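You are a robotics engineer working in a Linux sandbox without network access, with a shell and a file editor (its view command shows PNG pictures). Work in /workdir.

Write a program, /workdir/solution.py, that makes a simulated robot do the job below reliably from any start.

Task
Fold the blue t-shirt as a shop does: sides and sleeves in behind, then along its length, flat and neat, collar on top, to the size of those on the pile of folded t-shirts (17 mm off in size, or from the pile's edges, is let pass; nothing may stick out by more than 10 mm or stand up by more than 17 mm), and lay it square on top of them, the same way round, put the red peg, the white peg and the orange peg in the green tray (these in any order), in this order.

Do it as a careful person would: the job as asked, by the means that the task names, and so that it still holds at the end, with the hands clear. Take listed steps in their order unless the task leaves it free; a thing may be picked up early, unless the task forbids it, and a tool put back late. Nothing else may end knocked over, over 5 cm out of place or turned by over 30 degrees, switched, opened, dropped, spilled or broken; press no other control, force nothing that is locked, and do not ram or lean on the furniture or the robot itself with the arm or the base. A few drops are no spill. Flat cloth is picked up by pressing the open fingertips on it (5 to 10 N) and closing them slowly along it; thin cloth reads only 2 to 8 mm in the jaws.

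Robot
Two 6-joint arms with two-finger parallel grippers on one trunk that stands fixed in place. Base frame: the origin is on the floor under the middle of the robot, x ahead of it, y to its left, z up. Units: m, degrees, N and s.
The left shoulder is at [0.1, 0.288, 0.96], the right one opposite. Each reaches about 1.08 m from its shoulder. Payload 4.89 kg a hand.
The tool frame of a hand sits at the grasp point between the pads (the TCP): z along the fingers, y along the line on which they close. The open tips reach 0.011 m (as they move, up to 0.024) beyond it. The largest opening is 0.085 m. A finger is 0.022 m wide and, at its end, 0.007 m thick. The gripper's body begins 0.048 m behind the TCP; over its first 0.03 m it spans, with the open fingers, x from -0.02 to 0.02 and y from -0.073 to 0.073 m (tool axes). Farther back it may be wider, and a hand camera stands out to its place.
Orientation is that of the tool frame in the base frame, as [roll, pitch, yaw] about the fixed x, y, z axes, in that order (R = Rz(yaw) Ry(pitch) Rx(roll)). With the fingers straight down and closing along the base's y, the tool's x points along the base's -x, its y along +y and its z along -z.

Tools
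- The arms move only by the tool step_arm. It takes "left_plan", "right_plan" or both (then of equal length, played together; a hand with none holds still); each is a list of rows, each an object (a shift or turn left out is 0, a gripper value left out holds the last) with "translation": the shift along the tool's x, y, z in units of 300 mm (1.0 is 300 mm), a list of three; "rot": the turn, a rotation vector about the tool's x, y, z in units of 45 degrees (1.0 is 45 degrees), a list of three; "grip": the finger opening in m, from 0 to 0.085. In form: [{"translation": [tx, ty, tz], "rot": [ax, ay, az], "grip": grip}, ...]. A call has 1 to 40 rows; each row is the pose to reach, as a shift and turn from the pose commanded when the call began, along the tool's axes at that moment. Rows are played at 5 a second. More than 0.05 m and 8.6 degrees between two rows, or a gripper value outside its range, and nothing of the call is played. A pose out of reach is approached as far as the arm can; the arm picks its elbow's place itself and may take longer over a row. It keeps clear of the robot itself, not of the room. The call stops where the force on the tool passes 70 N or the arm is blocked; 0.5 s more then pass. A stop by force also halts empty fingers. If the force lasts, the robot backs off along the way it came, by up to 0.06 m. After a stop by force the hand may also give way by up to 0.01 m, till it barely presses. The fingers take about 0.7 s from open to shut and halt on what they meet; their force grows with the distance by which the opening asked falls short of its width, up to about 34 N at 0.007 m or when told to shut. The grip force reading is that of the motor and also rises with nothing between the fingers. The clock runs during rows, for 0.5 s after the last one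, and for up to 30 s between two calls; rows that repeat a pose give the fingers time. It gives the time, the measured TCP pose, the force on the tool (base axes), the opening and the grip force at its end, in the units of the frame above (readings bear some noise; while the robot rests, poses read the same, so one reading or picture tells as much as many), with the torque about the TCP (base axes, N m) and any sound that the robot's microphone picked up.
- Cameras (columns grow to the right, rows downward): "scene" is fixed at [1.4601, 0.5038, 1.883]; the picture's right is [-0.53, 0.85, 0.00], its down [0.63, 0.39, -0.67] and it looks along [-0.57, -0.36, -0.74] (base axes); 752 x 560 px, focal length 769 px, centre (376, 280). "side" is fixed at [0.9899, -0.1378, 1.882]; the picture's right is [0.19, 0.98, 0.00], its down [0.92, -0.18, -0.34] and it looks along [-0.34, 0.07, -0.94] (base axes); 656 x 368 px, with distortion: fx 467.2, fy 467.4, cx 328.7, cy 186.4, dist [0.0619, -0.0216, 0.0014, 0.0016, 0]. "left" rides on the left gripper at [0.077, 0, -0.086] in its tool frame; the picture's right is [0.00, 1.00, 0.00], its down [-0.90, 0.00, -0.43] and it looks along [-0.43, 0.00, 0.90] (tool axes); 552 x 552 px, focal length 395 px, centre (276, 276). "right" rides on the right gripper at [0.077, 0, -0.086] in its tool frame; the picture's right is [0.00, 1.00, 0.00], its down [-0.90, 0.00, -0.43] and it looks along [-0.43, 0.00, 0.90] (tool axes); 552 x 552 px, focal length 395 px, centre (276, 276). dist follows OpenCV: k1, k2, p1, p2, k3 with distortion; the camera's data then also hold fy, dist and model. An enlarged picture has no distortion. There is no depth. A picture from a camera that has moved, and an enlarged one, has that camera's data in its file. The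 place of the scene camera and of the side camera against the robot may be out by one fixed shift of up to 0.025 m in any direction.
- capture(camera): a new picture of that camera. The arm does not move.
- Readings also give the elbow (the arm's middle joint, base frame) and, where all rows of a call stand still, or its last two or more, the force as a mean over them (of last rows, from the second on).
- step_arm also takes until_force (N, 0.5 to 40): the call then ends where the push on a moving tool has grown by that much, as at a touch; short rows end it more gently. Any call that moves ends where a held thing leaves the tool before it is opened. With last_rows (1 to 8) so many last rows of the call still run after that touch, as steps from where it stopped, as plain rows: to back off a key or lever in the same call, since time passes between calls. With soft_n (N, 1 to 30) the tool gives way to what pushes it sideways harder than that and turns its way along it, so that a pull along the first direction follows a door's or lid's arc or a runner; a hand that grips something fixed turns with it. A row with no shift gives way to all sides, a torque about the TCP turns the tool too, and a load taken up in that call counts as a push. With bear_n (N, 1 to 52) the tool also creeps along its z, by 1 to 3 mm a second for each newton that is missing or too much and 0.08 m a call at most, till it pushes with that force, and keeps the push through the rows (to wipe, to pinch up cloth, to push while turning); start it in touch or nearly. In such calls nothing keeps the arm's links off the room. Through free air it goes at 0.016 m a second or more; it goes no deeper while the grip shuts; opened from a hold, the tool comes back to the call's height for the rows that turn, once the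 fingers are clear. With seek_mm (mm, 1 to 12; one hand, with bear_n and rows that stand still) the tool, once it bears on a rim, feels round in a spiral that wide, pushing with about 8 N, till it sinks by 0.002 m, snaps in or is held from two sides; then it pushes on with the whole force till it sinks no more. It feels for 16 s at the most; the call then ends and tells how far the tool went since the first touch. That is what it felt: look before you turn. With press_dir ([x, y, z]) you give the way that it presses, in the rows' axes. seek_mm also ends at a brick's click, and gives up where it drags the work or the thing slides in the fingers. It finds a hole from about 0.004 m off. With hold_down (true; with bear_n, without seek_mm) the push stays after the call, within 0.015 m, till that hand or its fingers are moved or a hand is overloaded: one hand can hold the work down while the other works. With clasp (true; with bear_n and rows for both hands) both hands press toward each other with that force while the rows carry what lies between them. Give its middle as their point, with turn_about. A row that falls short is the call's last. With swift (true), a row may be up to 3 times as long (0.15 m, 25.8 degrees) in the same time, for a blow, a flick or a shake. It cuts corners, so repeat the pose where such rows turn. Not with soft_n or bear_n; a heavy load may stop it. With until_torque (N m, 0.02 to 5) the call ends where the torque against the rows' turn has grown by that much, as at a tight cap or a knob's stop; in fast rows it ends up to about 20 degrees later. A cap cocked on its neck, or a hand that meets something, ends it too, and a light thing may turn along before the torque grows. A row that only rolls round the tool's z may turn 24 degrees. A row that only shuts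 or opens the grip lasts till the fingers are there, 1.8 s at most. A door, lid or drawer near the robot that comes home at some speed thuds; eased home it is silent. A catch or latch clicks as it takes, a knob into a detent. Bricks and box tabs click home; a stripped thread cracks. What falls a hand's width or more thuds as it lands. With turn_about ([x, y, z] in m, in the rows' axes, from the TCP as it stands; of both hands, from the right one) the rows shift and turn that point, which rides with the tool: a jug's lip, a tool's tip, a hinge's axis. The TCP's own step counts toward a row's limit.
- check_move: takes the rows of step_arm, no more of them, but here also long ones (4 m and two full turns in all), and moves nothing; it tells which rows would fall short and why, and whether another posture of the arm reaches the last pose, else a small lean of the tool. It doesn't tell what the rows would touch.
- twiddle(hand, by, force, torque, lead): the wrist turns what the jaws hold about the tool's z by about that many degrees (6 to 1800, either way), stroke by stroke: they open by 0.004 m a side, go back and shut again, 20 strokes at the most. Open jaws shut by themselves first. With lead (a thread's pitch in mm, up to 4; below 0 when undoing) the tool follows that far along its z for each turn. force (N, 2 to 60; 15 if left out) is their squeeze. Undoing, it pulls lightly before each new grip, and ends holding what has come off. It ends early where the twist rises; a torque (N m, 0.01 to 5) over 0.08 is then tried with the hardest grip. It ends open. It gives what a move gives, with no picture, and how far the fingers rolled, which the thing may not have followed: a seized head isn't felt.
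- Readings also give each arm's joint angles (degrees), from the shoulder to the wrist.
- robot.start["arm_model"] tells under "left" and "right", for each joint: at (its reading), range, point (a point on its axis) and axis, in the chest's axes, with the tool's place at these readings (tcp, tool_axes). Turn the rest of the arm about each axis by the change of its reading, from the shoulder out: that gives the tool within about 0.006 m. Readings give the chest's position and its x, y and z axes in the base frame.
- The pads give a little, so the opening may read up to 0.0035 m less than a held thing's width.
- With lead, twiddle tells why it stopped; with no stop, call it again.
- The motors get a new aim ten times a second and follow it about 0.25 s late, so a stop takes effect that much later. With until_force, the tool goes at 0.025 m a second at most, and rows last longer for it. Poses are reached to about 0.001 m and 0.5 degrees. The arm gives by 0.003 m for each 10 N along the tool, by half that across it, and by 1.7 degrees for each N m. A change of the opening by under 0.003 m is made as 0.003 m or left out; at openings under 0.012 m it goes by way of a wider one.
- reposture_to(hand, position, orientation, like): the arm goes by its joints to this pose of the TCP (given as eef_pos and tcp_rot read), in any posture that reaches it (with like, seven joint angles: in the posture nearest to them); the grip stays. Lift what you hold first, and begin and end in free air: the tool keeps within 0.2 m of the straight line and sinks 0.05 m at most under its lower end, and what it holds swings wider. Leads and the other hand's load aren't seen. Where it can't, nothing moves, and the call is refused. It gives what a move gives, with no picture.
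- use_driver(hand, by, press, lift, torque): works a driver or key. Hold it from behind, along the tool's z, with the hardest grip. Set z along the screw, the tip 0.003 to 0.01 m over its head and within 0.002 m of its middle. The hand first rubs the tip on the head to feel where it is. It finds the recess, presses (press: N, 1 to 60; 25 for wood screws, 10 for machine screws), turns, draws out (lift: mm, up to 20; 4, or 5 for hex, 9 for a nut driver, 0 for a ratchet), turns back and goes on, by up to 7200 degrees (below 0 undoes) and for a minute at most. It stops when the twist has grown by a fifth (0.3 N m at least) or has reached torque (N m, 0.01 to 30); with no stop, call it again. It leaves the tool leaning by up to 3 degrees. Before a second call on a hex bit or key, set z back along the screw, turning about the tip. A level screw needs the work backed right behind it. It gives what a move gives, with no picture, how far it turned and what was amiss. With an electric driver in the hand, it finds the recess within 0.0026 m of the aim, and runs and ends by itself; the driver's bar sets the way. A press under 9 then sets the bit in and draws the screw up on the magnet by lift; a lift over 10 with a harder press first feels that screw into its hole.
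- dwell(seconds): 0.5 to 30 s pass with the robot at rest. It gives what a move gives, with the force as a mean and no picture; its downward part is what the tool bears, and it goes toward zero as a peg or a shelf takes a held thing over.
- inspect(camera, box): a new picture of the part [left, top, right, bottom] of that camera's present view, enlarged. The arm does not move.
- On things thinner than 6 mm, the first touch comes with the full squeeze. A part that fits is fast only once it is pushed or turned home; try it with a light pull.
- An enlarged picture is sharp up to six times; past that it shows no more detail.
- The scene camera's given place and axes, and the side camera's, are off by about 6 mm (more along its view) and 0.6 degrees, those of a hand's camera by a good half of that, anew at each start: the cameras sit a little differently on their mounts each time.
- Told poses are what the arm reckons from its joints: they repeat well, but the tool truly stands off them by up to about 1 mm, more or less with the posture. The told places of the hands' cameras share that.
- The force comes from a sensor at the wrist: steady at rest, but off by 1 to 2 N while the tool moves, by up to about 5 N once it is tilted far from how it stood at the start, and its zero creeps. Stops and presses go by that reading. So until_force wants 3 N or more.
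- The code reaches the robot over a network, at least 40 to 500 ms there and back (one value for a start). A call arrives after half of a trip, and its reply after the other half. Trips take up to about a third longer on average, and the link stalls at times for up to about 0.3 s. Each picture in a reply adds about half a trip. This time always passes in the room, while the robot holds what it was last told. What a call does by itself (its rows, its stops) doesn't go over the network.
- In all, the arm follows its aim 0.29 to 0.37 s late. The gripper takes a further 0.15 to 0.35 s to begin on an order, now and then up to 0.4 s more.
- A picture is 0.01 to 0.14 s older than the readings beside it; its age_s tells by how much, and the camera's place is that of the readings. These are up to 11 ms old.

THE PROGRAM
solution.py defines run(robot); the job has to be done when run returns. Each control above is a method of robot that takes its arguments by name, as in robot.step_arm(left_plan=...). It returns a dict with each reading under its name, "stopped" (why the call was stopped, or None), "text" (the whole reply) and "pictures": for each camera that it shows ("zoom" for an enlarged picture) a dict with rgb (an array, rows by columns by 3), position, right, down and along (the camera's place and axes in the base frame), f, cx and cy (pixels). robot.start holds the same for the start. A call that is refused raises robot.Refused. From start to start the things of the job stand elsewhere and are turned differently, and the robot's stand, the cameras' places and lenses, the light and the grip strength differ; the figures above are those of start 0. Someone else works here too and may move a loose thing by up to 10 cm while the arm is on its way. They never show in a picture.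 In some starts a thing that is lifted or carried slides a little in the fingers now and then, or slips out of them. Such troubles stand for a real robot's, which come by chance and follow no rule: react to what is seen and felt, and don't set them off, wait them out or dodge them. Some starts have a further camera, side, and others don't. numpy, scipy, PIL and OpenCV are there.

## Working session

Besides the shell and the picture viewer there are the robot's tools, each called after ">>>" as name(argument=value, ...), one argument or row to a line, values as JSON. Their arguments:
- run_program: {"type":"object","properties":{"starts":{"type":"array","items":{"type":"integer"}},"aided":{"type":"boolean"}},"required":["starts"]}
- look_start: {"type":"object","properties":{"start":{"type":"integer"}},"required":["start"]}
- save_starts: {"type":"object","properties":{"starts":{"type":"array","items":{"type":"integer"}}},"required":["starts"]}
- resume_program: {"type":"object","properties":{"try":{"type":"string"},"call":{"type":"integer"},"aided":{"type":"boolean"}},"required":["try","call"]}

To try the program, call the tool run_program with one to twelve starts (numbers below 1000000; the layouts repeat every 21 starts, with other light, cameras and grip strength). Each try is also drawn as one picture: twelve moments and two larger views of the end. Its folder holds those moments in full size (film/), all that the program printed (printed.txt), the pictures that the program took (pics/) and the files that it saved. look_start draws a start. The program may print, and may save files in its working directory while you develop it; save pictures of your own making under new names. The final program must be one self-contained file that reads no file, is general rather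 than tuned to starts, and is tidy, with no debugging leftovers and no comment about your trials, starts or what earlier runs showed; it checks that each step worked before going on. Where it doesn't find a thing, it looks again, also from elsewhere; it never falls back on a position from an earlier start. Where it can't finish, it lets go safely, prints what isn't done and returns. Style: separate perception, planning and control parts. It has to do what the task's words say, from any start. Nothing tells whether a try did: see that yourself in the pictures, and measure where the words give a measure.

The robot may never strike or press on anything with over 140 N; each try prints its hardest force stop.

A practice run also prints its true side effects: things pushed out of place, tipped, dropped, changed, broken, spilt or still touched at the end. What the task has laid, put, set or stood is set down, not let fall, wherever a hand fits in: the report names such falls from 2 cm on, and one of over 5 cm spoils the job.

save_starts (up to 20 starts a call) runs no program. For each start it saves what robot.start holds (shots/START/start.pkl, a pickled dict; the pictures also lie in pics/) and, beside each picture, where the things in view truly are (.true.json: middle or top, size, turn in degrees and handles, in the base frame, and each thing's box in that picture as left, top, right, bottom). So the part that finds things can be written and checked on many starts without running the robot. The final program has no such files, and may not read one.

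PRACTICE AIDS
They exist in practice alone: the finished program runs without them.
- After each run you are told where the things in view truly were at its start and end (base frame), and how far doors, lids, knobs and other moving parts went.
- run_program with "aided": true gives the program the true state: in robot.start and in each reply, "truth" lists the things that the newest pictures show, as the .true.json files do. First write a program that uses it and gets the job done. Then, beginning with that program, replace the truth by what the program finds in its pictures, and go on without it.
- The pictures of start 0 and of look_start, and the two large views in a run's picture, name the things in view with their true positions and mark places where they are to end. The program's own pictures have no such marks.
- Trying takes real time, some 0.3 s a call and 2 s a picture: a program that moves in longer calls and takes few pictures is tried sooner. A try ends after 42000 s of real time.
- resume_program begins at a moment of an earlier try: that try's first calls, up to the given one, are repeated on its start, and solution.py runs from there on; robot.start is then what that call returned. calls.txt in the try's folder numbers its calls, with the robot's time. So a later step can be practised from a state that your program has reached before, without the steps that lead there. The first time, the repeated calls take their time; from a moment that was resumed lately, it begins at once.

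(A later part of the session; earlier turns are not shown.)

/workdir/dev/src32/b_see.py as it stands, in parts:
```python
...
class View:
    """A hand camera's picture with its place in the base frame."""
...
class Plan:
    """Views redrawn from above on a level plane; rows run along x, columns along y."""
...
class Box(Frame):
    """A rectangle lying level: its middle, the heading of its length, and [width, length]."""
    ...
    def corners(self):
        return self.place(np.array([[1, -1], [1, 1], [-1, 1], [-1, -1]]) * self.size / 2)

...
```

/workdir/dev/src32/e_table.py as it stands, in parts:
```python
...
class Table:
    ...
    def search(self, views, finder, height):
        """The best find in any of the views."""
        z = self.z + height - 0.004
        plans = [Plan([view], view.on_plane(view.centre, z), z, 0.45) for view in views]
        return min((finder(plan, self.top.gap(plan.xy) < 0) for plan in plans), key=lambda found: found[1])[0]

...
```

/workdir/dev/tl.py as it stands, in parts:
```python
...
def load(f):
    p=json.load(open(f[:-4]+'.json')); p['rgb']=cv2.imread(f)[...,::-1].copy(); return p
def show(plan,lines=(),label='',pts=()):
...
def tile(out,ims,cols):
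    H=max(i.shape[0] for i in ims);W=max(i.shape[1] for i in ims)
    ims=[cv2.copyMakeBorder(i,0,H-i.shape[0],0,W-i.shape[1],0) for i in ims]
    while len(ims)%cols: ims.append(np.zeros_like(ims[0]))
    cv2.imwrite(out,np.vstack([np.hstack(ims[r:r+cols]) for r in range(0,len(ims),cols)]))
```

```bash
cd /workdir && cat src/d_arm.py && sed -n 1,140p src/c_plan.py
```

```text
# ---------------------------------------------------------------------------
# Control
# ---------------------------------------------------------------------------

CREEP, SLOW, STEADY, QUICK = (0.005, 2), (0.02, 5), (0.045, 8), (0.09, 20)
ARM_GIVE = 0.0003


class Arms:
    """Both arms with their cameras, moved through waypoints; a pace is the most metres and degrees in a row."""

    def __init__(self, robot):
        self.robot, self.reply = robot, robot.start
        self.q = {hand: self.measured(hand, outward(hand, robot.start[hand + "_eef_pos"])) for hand in HANDS}
        self.gains = dict.fromkeys(HANDS, 1.0)
        self.asked = dict.fromkeys(HANDS, OPEN)

    def measured(self, hand, yaw_near):
        matrix = Rotation.from_euler("xyz", self.reply[hand + "_tcp_rot"], degrees=True).as_matrix()
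        return pose_from_axes(self.reply[hand + "_eef_pos"] + PAD_END * matrix[:, 2], matrix, yaw_near)

    def opening(self, hand):
        return self.reply[hand + "_gripper_width"]

    def holds(self, hand):
        """Whether the hand was told to close and has something between its fingers."""
        return self.asked[hand] < 0.02 and self.opening(hand) > 1.08 * self.asked[hand] + 0.0005

    def force(self, hand):
        return np.array(self.reply[hand + "_wrist_force"])

    def picture(self, hand):
        return self.robot.capture(camera=hand)["pictures"][hand]

    def look(self, hand):
        return View(self.picture(hand), self.gains[hand])

    def play(self, tracks, grip=None, **options):
        """Plays one pose a row for each hand; tells whether the rows ran to their end."""
        self.asked.update(grip or {})
        for first in range(0, len(next(iter(tracks.values()))), 40):
            rows = {hand: track[first:first + 40] for hand, track in tracks.items()}
            plans = {hand + "_plan": self.plan(hand, rows[hand], (grip or {}).get(hand)) for hand in rows}
            try:
                self.reply = self.robot.step_arm(**plans, **options)
            except self.robot.Refused as refusal:
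                raise Trouble(f"a move was refused: {refusal}") from refusal
            reached = {hand: self.measured(hand, (rows[hand][-1][3] + self.q[hand][3]) / 2) for hand in rows}
            complete = not self.reply["stopped"] and all(
                norm(q[:3] - rows[hand][-1][:3]) < 0.02 and angle_between(axes(q), axes(rows[hand][-1])) < 6
                for hand, q in reached.items())
            for hand, q in reached.items():
                drifted = norm(q[:3] - rows[hand][-1][:3]) > 0.004 and norm(self.force(hand)) < 7
                self.q[hand] = q if drifted or not complete or "bear_n" in options else np.array(rows[hand][-1])
            if not complete:
                if not self.reply["stopped"]: log('   SHORT', self.reply["text"][:400])  #dev
                return False
        return True

    def plan(self, hand, track, opening):
        start, matrix = tcp(self.q[hand]), axes(self.q[hand])
        return [{"translation": (matrix.T @ (tcp(q) - start) / 0.3).tolist(),
                 "rot": (Rotation.from_matrix(matrix.T @ axes(q)).as_rotvec(degrees=True) / 45).tolist(),
                 **({} if opening is None else {"grip": float(opening)})} for q in track]

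    def move(self, ways, pace=QUICK, grip=None, gentle=False, rest=0, **options):
        """Moves each named hand through its waypoints, all in step; tells whether they got there."""
        tracks, cost = {}, 1e-4
        for hand, way in ways.items():
            corners = np.vstack([self.q[hand], way])
            where = np.linspace(0, len(corners) - 1, 10 * len(corners) - 9)
            dense = np.stack([np.interp(where, np.arange(len(corners)), column) for column in corners.T], 1)
            track = np.array([dense[0]] + [within_reach(hand, q) for q in dense[1:]])
            matrices = [axes(q) for q in track]
            turns = [angle_between(*pair) for pair in zip(matrices[:-1], matrices[1:])]
            steps = np.linalg.norm(np.diff([tcp(q) for q in track], axis=0), axis=1)
            tracks[hand], cost = track, np.maximum(cost, np.maximum(steps / pace[0], np.array(turns) / pace[1]))
        progress = np.r_[0, np.cumsum(cost)]
        count = int(np.ceil(progress[-1] * (1.7 if gentle else 1)))
        share = np.arange(1, count + 1) / count
        if gentle:
            share -= 0.7 * np.sin(2 * np.pi * share) / (2 * np.pi)
        share = np.r_[share, np.ones(rest)] * progress[-1]
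        if pace[0] > STEADY[0]:
            options["swift"] = True
        return self.play({hand: np.stack([np.interp(share, progress, column) for column in track.T], 1)
                          for hand, track in tracks.items()}, grip, **options)

    def travel(self, goals, clear, grip=None):
        """Goes to the goals by way of the height `clear` or above; hands close together part sideways."""
        def raised(poses):
            close = len(poses) == 2 and norm(poses["left"][:3] - poses["right"][:3]) < 0.22
            return {hand: shifted(q, [0, 0.12 * SIDE[hand] * close], max(clear - q[2], 0)) for hand, q in poses.items()}

        if not self.move(through(raised({hand: self.q[hand] for hand in goals}), raised(goals), goals), QUICK, grip):
            raise Trouble(f"an arm was stopped on its way: {self.reply['stopped']}")

    def grip(self, openings):
        for _ in range(2):
            if self.play({hand: [self.q[hand]] for hand in openings}, openings):
                break

    def lower(self, goals, force=10):
        """Goes slowly to the goals; tells whether nothing was in the way."""
        return self.move(goals, SLOW, until_force=force)

    def lift(self, hands, height, grip=None):
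        """Raises the hands and takes their poses anew, since pressing leaves them off their aim."""
        self.move({hand: shifted(self.q[hand], z=height) for hand in hands}, STEADY, grip, rest=1)
        self.q.update({hand: self.measured(hand, self.q[hand][3]) for hand in hands})

    def feel_height(self, hand, depth):
        """Lowers the hand till it touches; gives the height of its pose at the first touch."""
        free = self.force(hand)[2]
        if self.move({hand: shifted(self.q[hand], z=-depth)}, (0.003, 2), until_force=4):
            raise Trouble("no surface was felt")
        return self.measured(hand, 0)[2] + 0.3 * ARM_GIVE * (self.force(hand)[2] - free)


# ---------------------------------------------------------------------------
# Planning
# ---------------------------------------------------------------------------

OPEN = 0.085
PUSH_STEP, PUSH_TURN, PUSH_LEAD = 0.02, 7.5, 0.018
SPLAY = 24


def nearer_hand(xy):
    return "left" if xy[1] > 0 else "right"


def rest_pose(hand):
    return pose([0.48, 0.55 * SIDE[hand]], 1.05, 20 * SIDE[hand])


def level_pose(hand, xy, z, yaw, opening, least=0, spare=0):
    """Both fingertips on one level, leaning along the yaw as little as the reach allows; None if out of reach.

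    The lean is less where it brings the camera down, unless there is room to spare under it.
    """
    sign = np.sign(least) or np.sign(unit(yaw) @ unit(outward(hand, xy)))
    for tilt in range(abs(least), (27 if sign > 0 else 37) + spare, 2):
        q = tips_at(xy, z, yaw, sign * tilt * unit(yaw), opening)
        if reachable(hand, q, 0.004) and reachable(hand, shifted(q, z=0.03), 0.001):
            return q
    return None


def pinch_pose(hand, xy, z, closing, yaw_near, opening, least=0, spare=0):
    """The pose that closes along a heading, or as nearly so as the reach allows."""
    for off in sorted(range(-90, 90, 5), key=abs):
        q = level_pose(hand, xy, z, yaw_near + wrap(closing + off - 90 - yaw_near, 180), opening, least, spare)
        if q is not None:
            if off: log('   pinch off', hand, off, xy, least)  #dev
            return q
    raise Trouble("a part of the t-shirt lies out of reach")


def hang_pose(hand, point, lean=None):
    """A hand that points away from its shoulder, the flatter the higher it is."""
    away = outward(hand, point)
    return pose(point, point[2], away, (lean or np.interp(point[2], [0.9, 1.35], [30, 70])) * unit(away))


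def side_look_pose(hand, target, turn):
    """A view of a hanging tip from a little above."""
    away = outward(hand, target) - SIDE[hand] * turn
    q = pose((0, 0), 0, away, 56 * unit(away))
    q[:3] = target - np.r_[0.3 * unit(away), -0.075] - axes(q) @ CAMERA_PLACE
    return q


def catch_pose(hand, tip, inward, misses):
    """Nearly level fingers round a hanging tip, pointing along the cloth if it spreads to one side.

    After each miss they come from another side and a little higher.
    """
    away = outward(hand, tip)
    turn = np.clip(SIDE[hand] * wrap(away - heading(inward)) if norm(inward) > 0.012 else 0, -15, 50)
    away -= SIDE[hand] * ((turn + 15 + 33 * misses) % 80 - 15)
    q = pose(tip[:2] + inward * min(1, 0.008 / (norm(inward) + 1e-6)), tip[2] + 0.018 + 0.007 * misses, away,
             70 * unit(away))
    q[:3] += 0.016 * axes(q)[:, 2]
    return q


def pair(x, y, z, half, lean, edgewise):
    """Both hands side by side, holding a sheet that hangs across the robot; edgewise, their pads lie in it."""
    poses = {}
    for hand in HANDS:
        across = y + SIDE[hand] * half
        farthest = SHOULDER[hand][0] + np.sqrt(1.06 ** 2 - (across - SHOULDER[hand][1]) ** 2)
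        point = np.array([min(x, farthest), across, z])
        poses[hand] = pose(point, z, 90 * SIDE[hand], (lean, 0)) if edgewise else hang_pose(hand, point, lean)
    return poses


def arc(start, end, z, yaw, lean):
    """Poses that turn a flap over from the start pose to a point, ending at that height, yaw and lean."""
    way = end - start[:2]
    return [pose(start[:2] + way * (1 - unit(180 * share)[0]) / 2,
                 start[2] + (z - start[2]) * share + 0.45 * norm(way) * unit(180 * share)[1],
                 start[3] + (yaw - start[3]) * share, start[4:] + (lean - start[4:]) * share ** 1.5)
            for share in (0.11, 0.28, 0.5, 0.72, 0.86, 1)]


def in_line(ways, far):
    """The ways of two hands, one behind the other, with the near one leaning clear of the far one's camera."""
    outer = [within_reach(far, q) for q in ways[far]]
    inner = [np.r_[q[:4], max(q[4], other[4] + SPLAY), q[5]] for q, other in zip(ways[OTHER[far]], outer)]
    return {far: outer, OTHER[far]: inner}


def swing(top, bottom, holder, goal, angle):
    """Ways that tilt the line between an upper and a lower hand by an angle while its middle goes to the goal."""
    half, ways = norm(top - bottom) / 2 - 0.02, {hand: [] for hand in HANDS}
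    for share in (0.25, 0.5, 0.75, 1):
        middle = (top + bottom) / 2 * (1 - share) + share * np.array(goal)
        up, sideways = half * unit(share * angle)
        ways[holder].append(hang_pose(holder, middle + [0, SIDE[holder] * sideways, up]))
        ways[OTHER[holder]].append(hang_pose(OTHER[holder], middle - [0, SIDE[holder] * sideways, up]))
    return ways


def through(*stations):
    return {hand: [station[hand] for station in stations] for hand in stations[0]}


def by_side(points):
    return dict(zip(HANDS, sorted(points, key=lambda point: -point[1])))


def grasp_poses(hand, boxes, z, opening):
    """Poses that hold a rod across its middle at each box, all with the same lean; None if out of reach."""
    yaws = [outward(hand, box.origin) + wrap(box.angle - outward(hand, box.origin), 180) for box in boxes]
    for lean in (0, 12, 24):
        poses = [tips_at(box.origin, z, yaw, lean * unit(yaw), opening) for box, yaw in zip(boxes, yaws)]
        if all(reachable(hand, q, 0.004) and reachable(hand, shifted(q, z=0.07), 0.004) for q in poses):
            return poses
    return None


def blended(boxes, spacing=0.04):
    """Boxes at short steps along a route of boxes."""
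    route = [boxes[0]]
    for goal in boxes[1:]:
        start = route[-1]
        way, turn = goal.origin - start.origin, wrap(goal.angle - start.angle)
        count = int(max(norm(way) / spacing, abs(turn) / 10)) + 1
        route += [start.moved(start.origin + way * k / count, start.angle + turn * k / count)
                  for k in range(1, count + 1)]
    return route


def drag_poses(hand, boxes, z):
    """Poses of open fingertips that ride on the middle of a box along its route; None if out of reach."""
```

```bash
cd /workdir && cat > dev/t_front.py <<'E'
exec(open('/workdir/dev/tl.py').read())
def log(*a): pass
import re
ims=[]
for d in sorted(glob.glob(sys.argv[1])):
    L=open(d+'/log.txt').read().split('\n')
    for i,l in enumerate(L):
        m=re.match(r'#(\d+) PIC (\w+) '+sys.argv[2],l)
        if not m or 'folded' not in L[i+1]: continue
        f=f'{d}/v{int(m[1]):03d}_{sys.argv[2]}.png'; p=load(f)
        nums=[float(x) for x in re.findall(r'-?\d+\.?\d*',L[i+1])]
        v=View(p,np.array(p['gains'])); plan=Plan([v],nums[:2],0.754+(0.042 if sys.argv[2]=='pile' else 0),0.14,0.0011)
        box=Box(nums[:2],nums[2],nums[3:5])
        ims.append((nums[4],show(plan,[],f'{d[-3:]} {m[1]} {nums[3]:.3f}x{nums[4]:.3f} o{nums[5]*1000:.0f}',box.corners())))
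ims.sort(key=lambda a:a[0])
tile('/workdir/tmp/front.png',[a[1] for a in ims],int(sys.argv[3]))
E
python dev/t_front.py 'runs/032_start*' front 7
```

```text
(no output)
```

View /workdir/tmp/front.png

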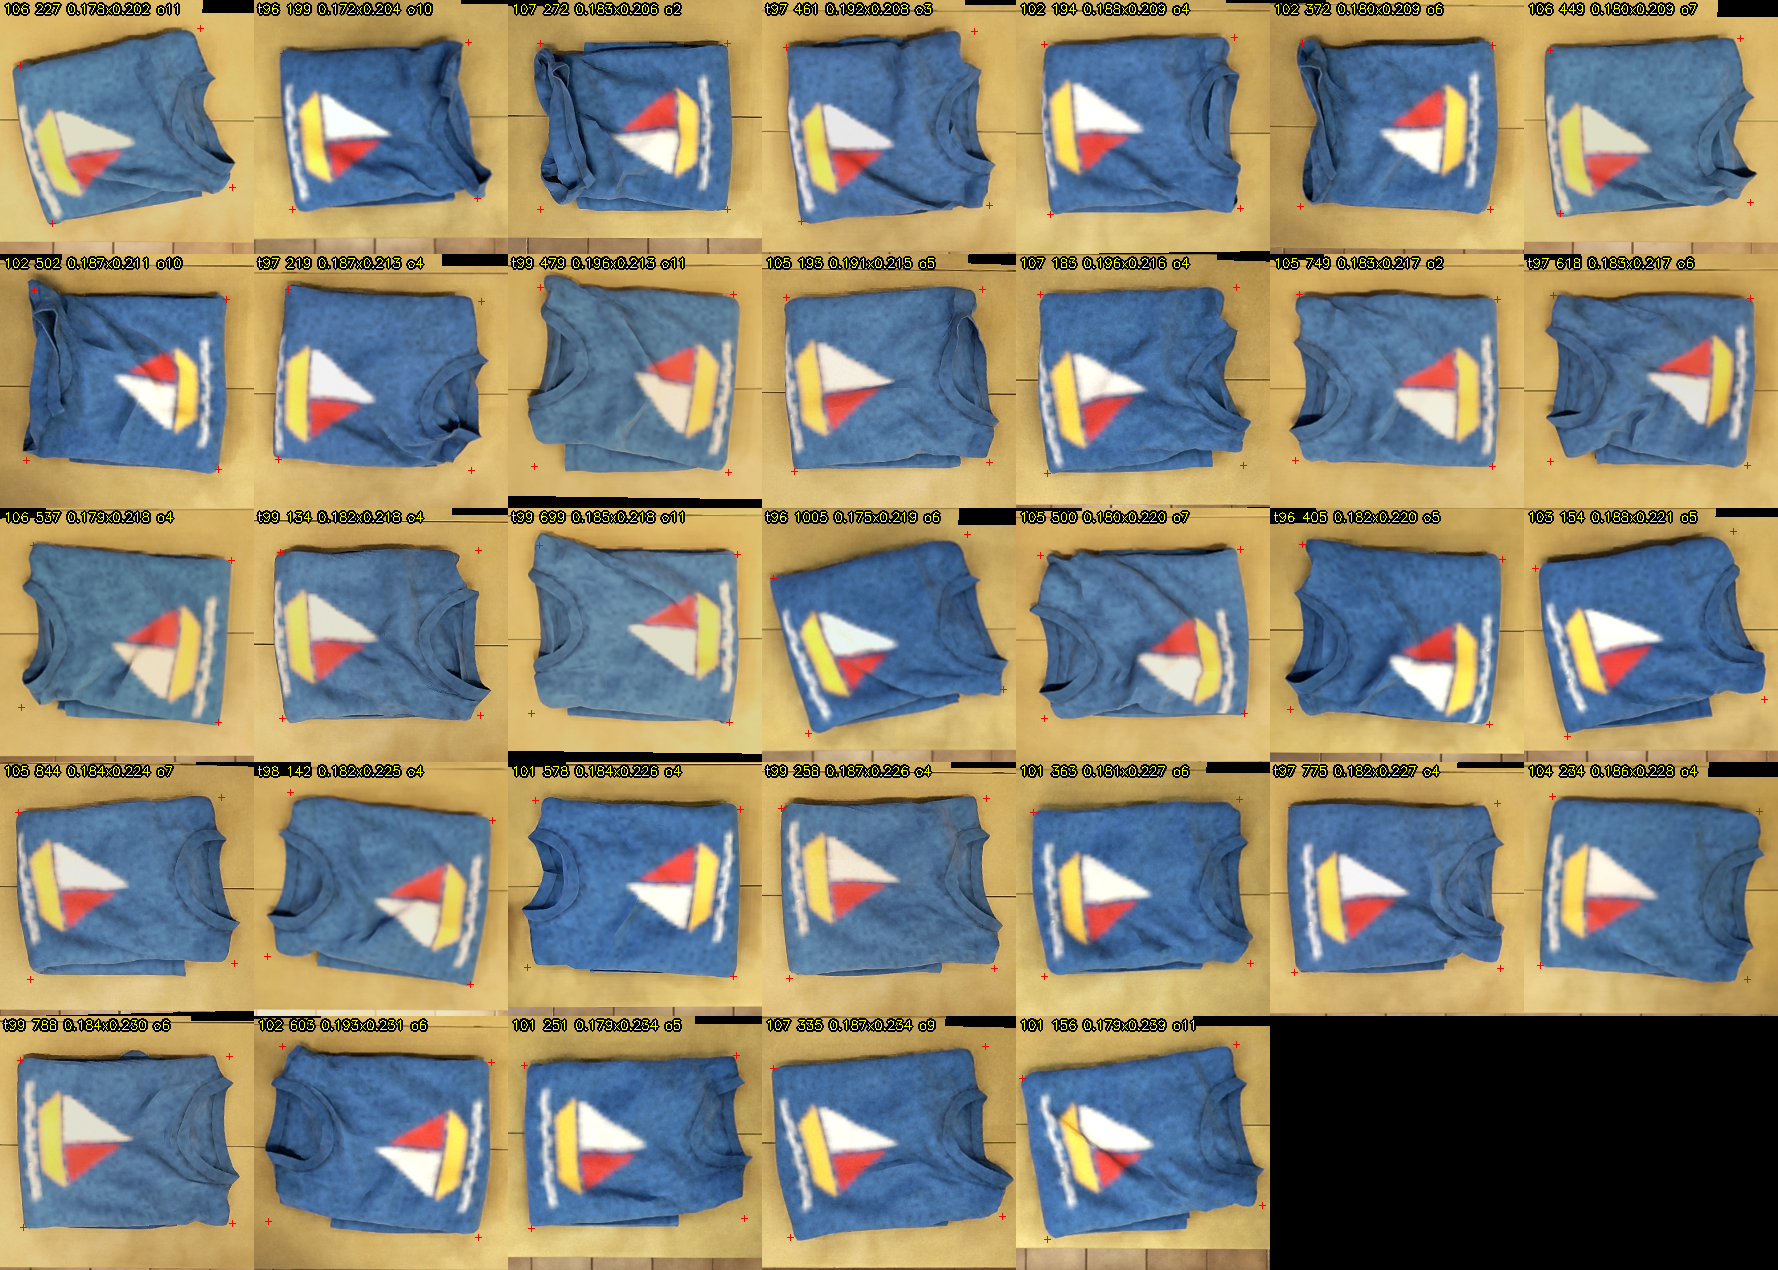

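```bash
cd /workdir && cat > dev/t_len.py <<'E'
import re,glob,sys,numpy as np
def nums(l): return [float(x) for x in re.findall(r'-?\d+\.?\d*',l)]
for run in sys.argv[1:]:
  rows=[]
  for d in sorted(glob.glob(f'runs/{run}_start*')):
    L=open(d+'/log.txt').read().split('\n'); last=None
    for i,l in enumerate(L[:-1]):
        if re.match(r'#(\d+) PIC \w+ strip',l) and 'folded' in L[i+1]: last=i
        m=re.match(r'#(\d+) PIC \w+ front',l)
        if m and 'folded' in L[i+1]:
            s=nums(L[last+1]); f=nums(L[i+1])
            seg=[x for x in L[last:i] if x.startswith('#') and x.count(' w0')==2]
            big=max(seg,key=lambda x:(all(float(w)<0.015 for w in re.findall(r' w(0\.\d+)',x)),int(re.search(r'(\d+)r',x)[1])))
            rows.append((f[4],f'{d[-3:]} #{m[1]:>4} strip x{s[0]:.3f} y{s[1]:+.3f} a{s[2]:+.0f} {s[3]:.3f}x{s[4]:.3f} -> {f[3]:.3f}x{f[4]:.3f} out {f[5]:.4f} w',re.findall(r' w(0\.\d+)',big), re.findall(r'F\[([^\]]*)\]',big), 'fold at %.3f top at %.3f'%(abs(f[1]-s[1])+s[4]/2-f[4]/2,abs(f[1]-s[1])+s[4]/2+f[4]/2)))
  print(run,len(rows),np.mean([r[0] for r in rows]),np.std([r[0] for r in rows]))
  for r in sorted(rows): print('  ',r[1],*r[2],r[4])
E
python dev/t_len.py 030 032; diff <(cat dev/src30/f_shirt.py 2>/dev/null) src/f_shirt.py | head -80; ls dev | tr '\n' ' '
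```

```text
030 15 0.22593333333333335 0.005949416404619497
   t84 # 270 strip x0.759 y+0.097 a+89 0.181x0.436 -> 0.183x0.213 out 0.0037 w 0.0052 0.0029 fold at 0.235 top at 0.448
   t95 # 242 strip x0.772 y+0.116 a-90 0.194x0.434 -> 0.201x0.215 out 0.0034 w 0.0036 0.0036 fold at 0.225 top at 0.440
   t93 # 287 strip x0.716 y+0.107 a+89 0.179x0.431 -> 0.192x0.220 out 0.0058 w 0.0061 0.0027 fold at 0.246 top at 0.466
   t95 # 452 strip x0.760 y+0.108 a+86 0.178x0.438 -> 0.181x0.222 out 0.0048 w 0.0041 0.0024 fold at 0.235 top at 0.457
   t89 # 264 strip x0.727 y-0.077 a+86 0.188x0.422 -> 0.187x0.225 out 0.0067 w 0.0048 0.0052 fold at 0.265 top at 0.489
   t88 # 150 strip x0.702 y+0.160 a-89 0.171x0.436 -> 0.182x0.226 out 0.0043 w 0.003 0.0048 fold at 0.229 top at 0.455
   t93 # 144 strip x0.716 y+0.079 a-86 0.188x0.430 -> 0.192x0.226 out 0.0099 w 0.0053 0.0053 fold at 0.233 top at 0.459
   t87 # 255 strip x0.770 y+0.081 a-84 0.185x0.429 -> 0.187x0.227 out 0.0050 w 0.0064 0.0039 fold at 0.243 top at 0.470
   t84 # 358 strip x0.762 y+0.083 a-91 0.176x0.433 -> 0.181x0.228 out 0.0056 w 0.004 0.0049 fold at 0.242 top at 0.470
   t86 # 175 strip x0.764 y+0.076 a-90 0.180x0.437 -> 0.187x0.229 out 0.0031 w 0.004 0.0043 fold at 0.234 top at 0.463
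   t85 # 150 strip x0.718 y-0.110 a-89 0.174x0.424 -> 0.179x0.230 out 0.0051 w 0.0059 0.0036 fold at 0.238 top at 0.468
   t92 # 156 strip x0.728 y-0.110 a-88 0.181x0.435 -> 0.186x0.230 out 0.0060 w 0.0053 0.0053 fold at 0.242 top at 0.472
   t91 # 165 strip x0.748 y-0.101 a-88 0.174x0.430 -> 0.175x0.231 out 0.0053 w 0.0041 0.0032 fold at 0.239 top at 0.470
   t94 # 173 strip x0.715 y+0.067 a-89 0.182x0.431 -> 0.190x0.232 out 0.0064 w 0.0043 0.0049 fold at 0.235 top at 0.467
   t87 # 152 strip x0.781 y+0.069 a-88 0.189x0.425 -> 0.185x0.235 out 0.0073 w 0.0039 0.0053 fold at 0.248 top at 0.483
032 33 0.21921212121212122 0.009151113778073525
   106 # 227 strip x0.683 y-0.106 a-80 0.173x0.427 -> 0.178x0.202 out 0.0110 w 0.0036 0.0043 fold at 0.240 top at 0.442
   t96 # 199 strip x0.701 y-0.098 a-88 0.173x0.428 -> 0.172x0.204 out 0.0103 w 0.0049 0.0043 fold at 0.235 top at 0.439
   107 # 272 strip x0.753 y+0.102 a+89 0.178x0.433 -> 0.183x0.206 out 0.0023 w 0.0044 0.0036 fold at 0.242 top at 0.448
   t97 # 461 strip x0.723 y-0.114 a-88 0.191x0.422 -> 0.192x0.208 out 0.0030 w 0.0048 0.0022 fold at 0.233 top at 0.441
   102 # 194 strip x0.724 y+0.069 a-90 0.180x0.431 -> 0.188x0.209 out 0.0036 w 0.0044 0.0036 fold at 0.232 top at 0.441
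   102 # 372 strip x0.721 y+0.104 a+89 0.184x0.430 -> 0.180x0.209 out 0.0055 w 0.0048 0.0044 fold at 0.246 top at 0.455
   106 # 449 strip x0.680 y-0.098 a-80 0.179x0.430 -> 0.180x0.209 out 0.0072 w 0.0041 0.0024 fold at 0.246 top at 0.455
   102 # 502 strip x0.721 y+0.105 a+86 0.185x0.427 -> 0.187x0.211 out 0.0104 w 0.004 0.004 fold at 0.248 top at 0.459
   t97 # 219 strip x0.725 y-0.107 a-87 0.183x0.424 -> 0.187x0.213 out 0.0041 w 0.0041 0.0019 fold at 0.246 top at 0.459
   t99 # 479 strip x0.727 y-0.079 a+84 0.187x0.433 -> 0.196x0.213 out 0.0114 w 0.0035 0.0039 fold at 0.232 top at 0.445
   105 # 193 strip x0.773 y+0.076 a-88 0.182x0.431 -> 0.191x0.215 out 0.0048 w 0.0044 0.0044 fold at 0.231 top at 0.446
   107 # 183 strip x0.758 y+0.080 a-89 0.177x0.426 -> 0.196x0.216 out 0.0041 w 0.0028 0.0056 fold at 0.237 top at 0.453
   105 # 749 strip x0.773 y+0.091 a+89 0.180x0.430 -> 0.183x0.217 out 0.0021 w 0.004 0.0044 fold at 0.237 top at 0.454
   t97 # 618 strip x0.728 y-0.074 a+88 0.183x0.424 -> 0.183x0.217 out 0.0057 w 0.0037 0.0067 fold at 0.239 top at 0.456
   106 # 537 strip x0.706 y-0.077 a+86 0.177x0.432 -> 0.179x0.218 out 0.0041 w 0.0043 0.0048 fold at 0.235 top at 0.453
   t99 # 134 strip x0.729 y-0.102 a-89 0.185x0.431 -> 0.182x0.218 out 0.0044 w 0.0035 0.0035 fold at 0.237 top at 0.455
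   t99 # 699 strip x0.727 y-0.078 a+88 0.187x0.431 -> 0.185x0.218 out 0.0107 w 0.0031 0.0043 fold at 0.231 top at 0.449
   t96 #1005 strip x0.679 y-0.101 a-80 0.173x0.426 -> 0.175x0.219 out 0.0055 w 0.0041 0.0043 fold at 0.235 top at 0.454
   105 # 500 strip x0.774 y+0.098 a+90 0.185x0.428 -> 0.180x0.220 out 0.0070 w 0.006 0.004 fold at 0.249 top at 0.469
   t96 # 405 strip x0.699 y-0.078 a+87 0.176x0.426 -> 0.182x0.220 out 0.0051 w 0.0052 0.0041 fold at 0.228 top at 0.448
   103 # 154 strip x0.699 y-0.097 a-83 0.183x0.425 -> 0.188x0.221 out 0.0054 w 0.0052 0.0032 fold at 0.241 top at 0.462
   105 # 844 strip x0.764 y+0.082 a-88 0.178x0.430 -> 0.184x0.224 out 0.0074 w 0.0044 0.006 fold at 0.236 top at 0.460
   t98 # 142 strip x0.700 y-0.074 a+83 0.182x0.428 -> 0.182x0.225 out 0.0044 w 0.0041 0.0049 fold at 0.236 top at 0.461
   101 # 578 strip x0.714 y+0.104 a+90 0.184x0.425 -> 0.184x0.226 out 0.0036 w 0.0044 0.004 fold at 0.236 top at 0.462
   t99 # 258 strip x0.731 y-0.101 a-90 0.186x0.431 -> 0.187x0.226 out 0.0038 w 0.0043 0.0047 fold at 0.242 top at 0.468
   101 # 363 strip x0.713 y+0.070 a-88 0.174x0.427 -> 0.181x0.227 out 0.0057 w 0.0048 0.0056 fold at 0.239 top at 0.466
   t97 # 775 strip x0.724 y-0.100 a-90 0.177x0.420 -> 0.182x0.227 out 0.0043 w 0.0041 0.0048 fold at 0.241 top at 0.468
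   104 # 234 strip x0.703 y-0.102 a-87 0.173x0.432 -> 0.186x0.228 out 0.0044 w 0.0064 0.0028 fold at 0.247 top at 0.475
   t99 # 788 strip x0.724 y-0.103 a-88 0.184x0.428 -> 0.184x0.230 out 0.0056 w 0.0039 0.0047 fold at 0.237 top at 0.467
   102 # 603 strip x0.724 y+0.095 a+87 0.191x0.432 -> 0.193x0.231 out 0.0055 w 0.0044 0.0048 fold at 0.245 top at 0.476
   101 # 251 strip x0.707 y+0.079 a-90 0.172x0.427 -> 0.179x0.234 out 0.0049 w 0.0044 0.0048 fold at 0.243 top at 0.477
   107 # 335 strip x0.751 y+0.072 a-85 0.177x0.421 -> 0.187x0.234 out 0.0089 w 0.0044 0.0052 fold at 0.242 top at 0.476
   101 # 156 strip x0.685 y+0.078 a-85 0.176x0.420 -> 0.179x0.239 out 0.0113 w 0.0052 0.0044 fold at 0.244 top at 0.483
42c42
<         raise Trouble("the t-shirt was not found")
---
>         raise Lost("the t-shirt was not found")
57c57
<     def pinch(self, poses, opening=0.04, thickness=0.0):
---
>     def pinch(self, poses, opening=0.04, thickness=0.0014):
77c77,78
<         if not all(self.arms.holds(hand) for hand in ways):
---
>         if empty := [hand for hand in ways if not self.arms.holds(hand)]:
>             self.let_go(empty)
414c415
<         if self.flatten(pile, self.z + PILE_HEIGHT, 0.014) > 0.017:
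---
>         if self.flatten(pile, self.z + PILE_HEIGHT, 0.0125) > 0.0135:
417c418
<         cloth = self.see_folded(pile, PILE_HEIGHT + 0.014, 0.016, 0.0105)
---
>         cloth = self.see_folded(pile, PILE_HEIGHT + 0.014, 0.016, 0.01)
a_geo.py b2_things.py b_see.py c_arm.py crop.py e10.py e11.py e7.py e8.py e9.py ed.py fake.py fake2.py fake3.py fake7.py fake8.py hm.py last.sh lay.py lg.sh lib10.py lib7.py mont.py old old2 ortho.py pl.py res.py side.py src17 src19 src27 src28 src29 src30 src32 t_basket.py t_first.py t_fit.py t_front.py t_grips.py t_hang.py t_len.py t_line.py t_mid.py t_moved.py t_pack.py t_peg.py t_pile.py t_pull.py t_push.py t_rel.py t_sag.py t_scene.py t_seq.py t_side.py t_slip.py t_state.py t_stick.py t_truth.py tl.py x1.py x10.py x2.py x3.py x4.py x5.py x6.py x7.py x8.py x9.py z_dev.py 
```

```bash
cd /workdir && for d in runs/032_start*; do echo "$d $(grep -E '^#[0-9]+ t' $d/log.txt | tail -1 | cut -c1-40)"; done; grep -n "dhang" runs/032_start100/log.txt; n=$(grep -n "dhang" runs/032_start100/log.txt | tail -1 | cut -d: -f1); sed -n "$((n-14)),$((n+10))p" runs/032_start100/log.txt | cut -c1-250; sed -n 1,60p src/e_table.py
```

```text
runs/032_start100 #155 t288+3.2 7r R2611  
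runs/032_start101 #719 t1437+2.8 4r R21089  
runs/032_start102 #769 t1442+1.8 4r R20974  
runs/032_start103 #316 t619+2.3 5r R7023  
runs/032_start104 #382 t714+2.8 4r R8852  
runs/032_start105 #990 t1983+2.1 4r R25630  
runs/032_start106 #668 t1492+2.4 4r R20781  
runs/032_start107 #518 t972+2.6 4r R13630  
runs/032_start96 #1133 t2224+2.9 4r R29073  
runs/032_start97 #925 t1764+2.1 5r R25160  
runs/032_start98 #279 t555+2.2 4r R6278  
runs/032_start99 #909 t1834+2.0 4r R25343  
106:#92 PIC scene dhang
   found basket [1.133 0.139] 0
#81 t169+3.1 7r R1619  
#82 t172+3.1 11r R1689 | r [ 0.72  -0.025  1.371] [31 60 36] F[ 0.5 -0.5 -1.9] w0.0032  
#83 t175+2.6 8r R1735 | l [0.68  0.139 0.95 ] [-76  13 -54] F[ 1.7  3.1 -0.6] w0.0853  
#84 PIC left hang
#85 t177+2.3 5r R1777 | l [0.574 0.056 0.95 ] [-29  49 -27] F[ 1.   0.9 -0.6] w0.0853  
#86 PIC left hang
   lowest (array([ 0.728, -0.07 ,  0.948]), array([0.006, 0.004]))
#87 t180+2.4 2r R1822 | l [ 0.674 -0.021  0.962] [-36  56 -41] F[ 1.1  2.1 -1.1] w0.0504  
#88 t182+2.0 5r R1862 | l [ 0.747 -0.074  0.961] [-36  56 -41] F[ 0.6  2.  -1.4] w0.0504  
#89 t187+5.9 1r R2000 | l [ 0.747 -0.074  0.961] [-36  56 -41] F[ 1.3  2.1 -1.5] w0.002  
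#90 t190+2.5 8r R2078 | l [0.802 0.161 1.14 ] [-19  48 -17] F[ 0.  -1.7 -0.4] w0.002 | r [ 0.8   -0.211  1.14 ] [16 50 14] F[ 0.2  1.5 -0.6] w0.0032  
#91 t192+1.7 17r R2131 | l [0.803 0.172 1.139] [-19  48 -17] F[ 0.2 -2.8 -0.9] w0.002 | r [ 0.8   -0.222  1.141] [16 50 14] F[ 0.2  2.3 -0.8] w0.0032 stopped in row 5 (left hand): the force on the tool changed by as much as was asked; the commanded p
   span 0.39381891345821457
#92 PIC scene dhang
#93 t194+2.7 6r R2215 | l [0.956 0.166 1.061] [-16  43 -12] F[ 0.3 -2.4 -1.1] w0.002 | r [ 0.956 -0.219  1.059] [12 44 10] F[-0.5  1.7 -0.6] w0.0032  
#94 t198+3.6 13r R2323 | l [0.646 0.165 0.757] [-23  19  -8] F[ 0.2 -0.5 -0.7] w0.002 | r [ 0.646 -0.216  0.756] [18 19  7] F[ 0.3  0.6 -0.5] w0.0032  
#95 t199+1.5 3r R2361 | l [0.646 0.165 0.761] [-23  19  -8] F[ 0.1  0.  -0.5] w0.0276 | r [ 0.646 -0.216  0.76 ] [18 19  7] F[-0.5 -0.2 -0.8] w0.028  
#96 t201+1.2 1r R2395 | l [0.63  0.172 0.79 ] [-23  19  -8] F[ 0.1 -0.1 -0.6] w0.028 | r [ 0.629 -0.221  0.79 ] [18 19  7] F[ 0.1 -0.4 -0.9] w0.028  
#97 t203+2.3 6r R2461 | r [ 0.723 -0.087  1.2  ] [0 2 8] F[-0.3  0.1 -0.6] w0.0848  
#98 PIC right state
#99 t205+2.5 4r R2497 | l [0.66  0.801 1.197] [ 0 -9  0] F[0.1 0.2 0. ] w0.0853 | r [0.661 0.    1.201] [ 0 -5  3] F[ 0.3 -0.7  0.2] w0.0848  
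#100 PIC left scan
#101 PIC right scan
#102 t209+3.8 5r R2503 | l [0.66  0.403 1.199] [  0 -10   0] F[1.5 1.2 0.3] w0.0853 | r [ 0.659 -0.4    1.198] [ -1 -10   0] F[-0.1  0.3 -0.2] w0.0848  


# ---------------------------------------------------------------------------
# The job: the table and its rigid things
# ---------------------------------------------------------------------------

PEG_COLOURS, TRAY_PLACES = ("red", "white", "orange"), (0.025, -0.025, 0.0)
USUAL_TABLE_HEIGHT = 0.74


class Table:
    """What stands on the table, and the moves that shift it."""

    def __init__(self, arms):
        self.arms, self.z = arms, USUAL_TABLE_HEIGHT
        self.pile = self.pile_home = self.basket_home = None
        self.topped = False
        pictures = self.scan(0.72)
        arms.gains = {hand: white_balance(pictures[hand]) for hand in HANDS}
        views = self.balanced(pictures)
        plan = self.overview(views)
        self.top = find_table(plan)
        self.edge = self.top.low()[0]
        self.lane = self.edge + 0.07
        allowed = self.top.gap(plan.xy) < 0
        blue = find_patch(plan, is_blue(plan.rgb) & allowed)
        self.basket = self.locate("basket", blue, find_basket, BASKET_HEIGHT, 0.52)
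        self.pile = self.locate("pile", find_patch(plan, colour_mask(plan, "red") & allowed), find_pile, PILE_HEIGHT)
        self.tray = self.search(views, find_tray, TRAY_HEIGHT) or self.locate("tray", None, find_tray, TRAY_HEIGHT)
        pegs = {colour: self.search(views, self.peg_finder(colour), PEG_HEIGHT) for colour in PEG_COLOURS}
        self.pegs = {colour: peg for colour, peg in pegs.items() if peg}
        self.feel_top()

    def standing(self, but=None):
        """The things on the table with their heights."""
        things = [(self.tray, TRAY_HEIGHT), (self.pile, PILE_HEIGHT + 0.04 * self.topped), (self.basket, BASKET_HEIGHT)]
        return [thing for thing in things + [(peg, PEG_HEIGHT) for peg in self.pegs.values()] if thing[0] is not but]

    def things(self, but=None):
        return [box for box, _ in self.standing(but)]

    def send(self, goals, grip=None):
        """Sends the named hands to their goals over the table; an idle hand makes room."""
        idle = {hand: rest_pose(hand) for hand in HANDS if not self.arms.holds(hand)}
        if idle or goals:
            self.arms.travel(idle | goals, self.z + 0.16, grip)

    # Looking

    def scan(self, x):
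        pictures = {hand: [] for hand in HANDS}
        hands = [hand for hand in HANDS if not self.arms.holds(hand)]
        for y in (0.4, 0.0, -0.4) if len(hands) == 2 else (0.0,):
            self.arms.travel({hand: pose([x, y + 0.4 * SIDE[hand]], 1.2, 0, (-10, 0)) for hand in hands}, 1.0,
                             dict.fromkeys(hands, OPEN))
            for hand in hands:
                self.arms.robot.tag = 'scan'  #dev
                pictures[hand].append(self.arms.picture(hand))
        return pictures
```

```bash
cd /workdir && python dev/t_line.py 'runs/032*/log.txt' | cut -c1-420; cat src/a_geo.py | sed -n 1,156p
```

```text
032_start100  D ND[folding the t-shirt onto the pi] R 2611
032_start101  D Ds123!size  D Dss123!size(P)  D Dss123!size(P)  D D D D D Dss123 OK R 21089
032_start102  D D Dss123!size  D D D D Dss123!size  D Dssss123!size  D Dss123 OK R 20974
032_start103  Dss123 OK R 7023
032_start104  D D Dsss123 OK R 8852
032_start105  Ds Dss123!size  D Dss12!size  D D D Ds Dsss123!size(S)  D Dss1!near ss123!size  D Dss123 OK R 25630
032_start106  D D Dssss123!size  D Dssss1!near s Dssss123!size  Dsss123 OK R 20781
032_start107  D Dsss123!size  Dsss123!size  Ds123 OK R 13630
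032_start96  D Dsss123!size  D D D Dsss1!near ss123!size(S)  D D Dss1!near ss1!near s Ds Dss1!flat s Ds D D D Ds D D Dsss123 OK!square(S)  ND[folding the t-shirt onto the pi] R 29073
032_start97  D D Dsss123!size  D D D Dsss Dssss123!size  D D D Dsss123!size  D D Dsss123 OK R 25160
032_start98  Dss123 OK R 6278
032_start99  Ds123!size(P)  Dsss123!size(P)  D Dss D Dsss123!size  D D D D Dsss123!size  Dsss123 OK R 25343
"""Folds a t-shirt onto a pile of folded ones and puts three pegs into a tray."""
import contextlib
import heapq
import itertools

import cv2
import numpy as np
from scipy import ndimage, optimize
from scipy.spatial.transform import Rotation


class Trouble(Exception):
    """A step did not work."""


class Lost(Exception):
    """The t-shirt is nowhere on the table, so that no further try can help."""


# The last two arise where a picture holds nothing to measure.
FAILURES = (Trouble, ValueError, IndexError)


# ---------------------------------------------------------------------------
# Geometry and arm model
#
# A pose is [x, y, z, yaw, lean_x, lean_y], placed at the ends of the pads.  At
# yaw 0 and no lean the fingers point down and close along y, with the camera
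# towards the robot.  The lean is the level direction in which the fingers are
# swung, times the angle.
# ---------------------------------------------------------------------------

HANDS = ("left", "right")
OTHER = {"left": "right", "right": "left"}
SIDE = {"left": 1, "right": -1}
SHOULDER = {hand: np.array([0.06, 0.42 * SIDE[hand], 0.96]) for hand in HANDS}
PAD_END = 0.02
WRIST_OFFSET, WRIST_LINK, TOOL_LENGTH, ARM_LENGTH = 0.134, 0.1, 0.242 + PAD_END, 0.812
CAMERA_PLACE = np.array([0.077, 0.0, -0.086 - PAD_END])
SIGHT_PITCH = 12
DOWN = np.diag([-1.0, 1.0, -1.0])


def wrap(angle, period=360):
    return (angle + period / 2) % period - period / 2


def unit(angle):
    return np.array([np.cos(np.radians(angle)), np.sin(np.radians(angle))])


def heading(vector):
    return np.degrees(np.arctan2(vector[1], vector[0]))


def norm(vector):
    return float(np.linalg.norm(vector))


def turned(vector):
    """The rotation matrix of a rotation vector in degrees."""
    return cv2.Rodrigues(np.radians(np.asarray(vector, float)))[0]


def angle_between(first, second):
    return np.degrees(np.arccos(np.clip((np.sum(first * second) - 1) / 2, -1, 1)))


def pose(xy, z, yaw, lean=(0, 0)):
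    return np.array([xy[0], xy[1], z, yaw, lean[0], lean[1]], float)


def shifted(q, xy=(0, 0), z=0.0):
    return q + pose(xy, z, 0)


def at_height(q, z):
    return pose(q, z, q[3], q[4:])


def axes(q):
    return turned([q[5], -q[4], 0]) @ turned([0, 0, q[3]]) @ DOWN


def tcp(q):
    return q[:3] - PAD_END * axes(q)[:, 2]


def pose_from_axes(place, matrix, yaw_near):
    fingers = matrix[:, 2]
    lean = np.degrees(np.arccos(np.clip(-fingers[2], -1, 1))) * unit(heading(fingers))
    upright = turned([-lean[1], lean[0], 0]) @ matrix @ DOWN
    return pose(place, place[2], yaw_near + wrap(heading(upright[:, 0]) - yaw_near), lean)


def outward(hand, point):
    return heading(np.asarray(point[:2]) - SHOULDER[hand][:2])


def reachable(hand, q, margin=0.0):
    matrix = axes(q)
    wrist = q[:3] - TOOL_LENGTH * matrix[:, 2] - SHOULDER[hand]
    offset = -SIDE[hand] * WRIST_OFFSET
    pan = np.arctan2(wrist[1], wrist[0]) - np.arcsin(np.clip(offset / norm(wrist[:2]), -1, 1))
    normal = np.array([-np.sin(pan), np.cos(pan), 0])
    link = np.cross(matrix[:, 2], normal)
    bend = norm(link)
    link /= bend
    roll = np.degrees(np.arctan2(matrix[:, 1] @ link, -matrix[:, 0] @ link))
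    stretch = norm(wrist - WRIST_LINK * link - offset * normal)
    return 0.25 < stretch < ARM_LENGTH - margin and abs(roll) < 172 and bend > 0.34


def within_reach(hand, q):
    """The pose, leant outward as far as the arm needs to get there, or else drawn in."""
    away = unit(outward(hand, q))
    needed = 70 * away - q[4:]

    def eased(share):
        return q + pose(-0.2 * max(share - 1, 0) * away, 0, 0, min(share, 1) * needed)

    if reachable(hand, q):
        return q
    low, high = 0.0, next((share for share in np.arange(0.1, 2, 0.1) if reachable(hand, eased(share))), 0.0)
    for _ in range(5):
        middle = (low + high) / 2
        low, high = (low, middle) if reachable(hand, eased(middle)) else (middle, high)
    return eased(high)


def tip_length(opening):
    """How far the fingertips reach beyond the TCP."""
    return np.interp(opening, [0, 0.012, 0.025, 0.04, 0.055, 0.07, 0.085],
                     [0.0237, 0.0242, 0.0237, 0.0223, 0.0198, 0.0159, 0.0108])


def tips_at(xy, z, yaw, lean=(0, 0), opening=0.0):
    """The pose with the middle of the fingertips over xy and their lowest edge at z."""
    q = pose(xy, z, yaw, lean)
    matrix = axes(q)
    q[:3] -= (tip_length(opening) - PAD_END) * matrix[:, 2]
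    q[2] += 0.011 * abs(matrix[2, 0]) + (opening / 2 + 0.007) * abs(matrix[2, 1])
    return q


def look_pose(hand, target, distance, yaw):
    """The pose from which the camera sees the target clear of the fingers, as steeply as the arm allows."""
    away = unit(outward(hand, target))
    for angle in range(0, 60, 2):
        swing = turned(angle * np.array([away[1], -away[0], 0]))
        matrix = swing @ axes(pose((0, 0), 0, yaw, -SIGHT_PITCH * unit(yaw)))
        place = np.asarray(target) + distance * swing[:, 2] - matrix @ CAMERA_PLACE
        q = pose_from_axes(place, matrix, yaw)
        if reachable(hand, q, 0.01):
            break
    return q
```

```bash
cd /workdir && sed -n 90,99p runs/032_start100/calls.txt | cut -c1-160; head -30 runs/032_start100/log.txt | grep -v "^#" | cut -c1-200; cat dev/lay.py | head -30; cat src/g_run.py; sed -n 60,135p src/e_table.py
```

```text
90 189.9 s step_arm
91 191.6 s step_arm
92 191.9 s capture
93 194.3 s step_arm
94 197.9 s step_arm
95 199.4 s step_arm
96 200.6 s step_arm
97 202.9 s step_arm
98 203.2 s capture
99 205.4 s step_arm
   found basket [ 0.901 -0.006] 14
   found pile [ 0.911 -0.731] 214.6
table z 0.74019 left
   found orange peg [ 0.65  -0.156] -72.2
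PEGS={0: [0.733, 0.391], 1: [0.669, 0.201], 2: [0.734, 0.434], 3: [0.719, 0.449], 4: [0.693, 0.719], 5: [0.692, 0.247], 6: [0.654, 0.245], 7: [0.707, 0.324], 8: [0.651, 0.222], 9: [0.675, 0.413], 10: [0.681, 0.488], 11: [0.715, 0.6], 12: [0.742, 0.236], 13: [0.694, 0.081], 14: [0.676, 0.232], 15: [0.697, 0.258], 16: [0.667, 0.075], 17: [0.654, 0.402], 18: [0.645, 0.436], 19: [0.671, 0.146]}
def layout(a):
    c=np.array(a.robot.truth['red peg']['centre'][:2]); return min(PEGS,key=lambda i:np.linalg.norm(c-PEGS[i]))


def attempt(shirt, name, step):
    """Does one step, says so if it fails, and leaves the hands empty and clear."""
    for action in (step, shirt.put_down):
        try:
            action()
        except (*FAILURES, Lost) as trouble:
            print(f"Not done: {name}; {trouble}.")
            log('NOT DONE', name, trouble)  #dev


def run(robot):
    arms = Arms(robot)
    arms = spied(robot)  #dev
    try:
        table = Table(arms)
    except FAILURES as trouble:
        print(f"Nothing is done: {trouble}.")
        return
    shirt = Folding(table)
    attempt(shirt, "folding the t-shirt onto the pile", shirt.fold)
    attempt(shirt, "putting the pile back", table.return_pile)
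    attempt(shirt, "putting the basket back", table.return_basket)
    if table.topped:
        attempt(shirt, "putting the pegs in the tray", table.fill_tray)
    else:
        print("Not done: putting the pegs in the tray, which comes after the t-shirt.")

    def balanced(self, pictures):
        return [View(picture, self.arms.gains[hand]) for hand in HANDS for picture in pictures[hand]]

    def overview(self, views):
        return Plan(views, (0.93, 0), self.z, np.array([0.5, 1.3]), 0.003)

    def search(self, views, finder, height):
        """The best find in any of the views."""
        z = self.z + height - 0.004
        plans = [Plan([view], view.on_plane(view.centre, z), z, 0.45) for view in views]
        return min((finder(plan, self.top.gap(plan.xy) < 0) for plan in plans), key=lambda found: found[1])[0]

    def view(self, hand, xy, z, distance, yaw=0):
        self.send({hand: look_pose(hand, [*xy, z], distance, yaw)}, {hand: OPEN})
        return self.arms.look(hand)

    def locate(self, name, xy, finder, height, distance=0.42, hand=None):
        """Finds a thing where it is expected, from farther off and from other sides, or anywhere on the table."""
        z = self.z + height - 0.004
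        for row in (None, 0.66, 0.84):
            if row:
                box = self.search(self.balanced(self.scan(row)), finder, height)
                xy = box and box.origin
            for farther, yaw, half in () if xy is None else ((0, 0, 0.26), (0.12, 50, 0.36), (0.12, -50, 0.36)):
                self.arms.robot.tag = 'the_' + name.replace(' ', '_')  #dev
                view = self.view(hand if hand and not row else self.free_hand(xy), xy, z, distance + farther, yaw)
                plan = Plan([view], xy, z, half, 0.0015)
                box = finder(plan, self.top.gap(plan.xy) < 0)[0]
                if box:
                    log('   found', name, box.origin, round(box.angle, 1))  #dev
                    return box
        raise Trouble(f"the {name} was not found")

    def free_hand(self, xy):
        hand = nearer_hand(xy)
        return OTHER[hand] if self.arms.holds(hand) else hand

    def peg_finder(self, colour):
        top = self.z + PILE_HEIGHT + 0.014 * self.topped
        return lambda plan, allowed: find_peg(plan, allowed & ~plan.hidden_by(self.pile, top), colour)

    def see_peg(self, colour, hand=None):
        """Finds a peg, and notes those that lie right beside it."""
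        def finder(plan, allowed):
            found = {other: self.peg_finder(other)(plan, allowed) for other in PEG_COLOURS}
            peg = found[colour][0]
            self.pegs.update({other: box for other, (box, miss) in found.items()
                              if peg and miss < 0.6 and other != colour and peg.gap(box.origin) < 0.05})
            return found[colour]

        xy = self.pegs[colour].origin if colour in self.pegs else None
        self.pegs[colour] = self.locate(f"{colour} peg", xy, finder, PEG_HEIGHT, 0.28, hand)
        return self.pegs[colour]

    def see_tray(self):
        self.tray = self.locate("tray", self.tray.origin, find_tray, TRAY_HEIGHT, 0.28)
        return self.tray

    def see_pile(self):
        def finder(plan, allowed):
            if self.topped:
                return find_stack(plan, allowed, self.pile.angle)
            return find_pile(plan, allowed, angles_near(self.pile.angle, 60))

        self.pile = self.locate("pile", self.pile.origin, finder, PILE_HEIGHT + 0.014 * self.topped, 0.36)
        return self.pile

    def see_basket(self):
        def finder(plan, allowed):
            return find_basket(plan, allowed, self.basket.angle + np.arange(-44, 45, 2))

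        self.basket = self.locate("basket", self.basket.origin, finder, BASKET_HEIGHT, 0.47, "left")
        return self.basket

    def free_spot(self):
```

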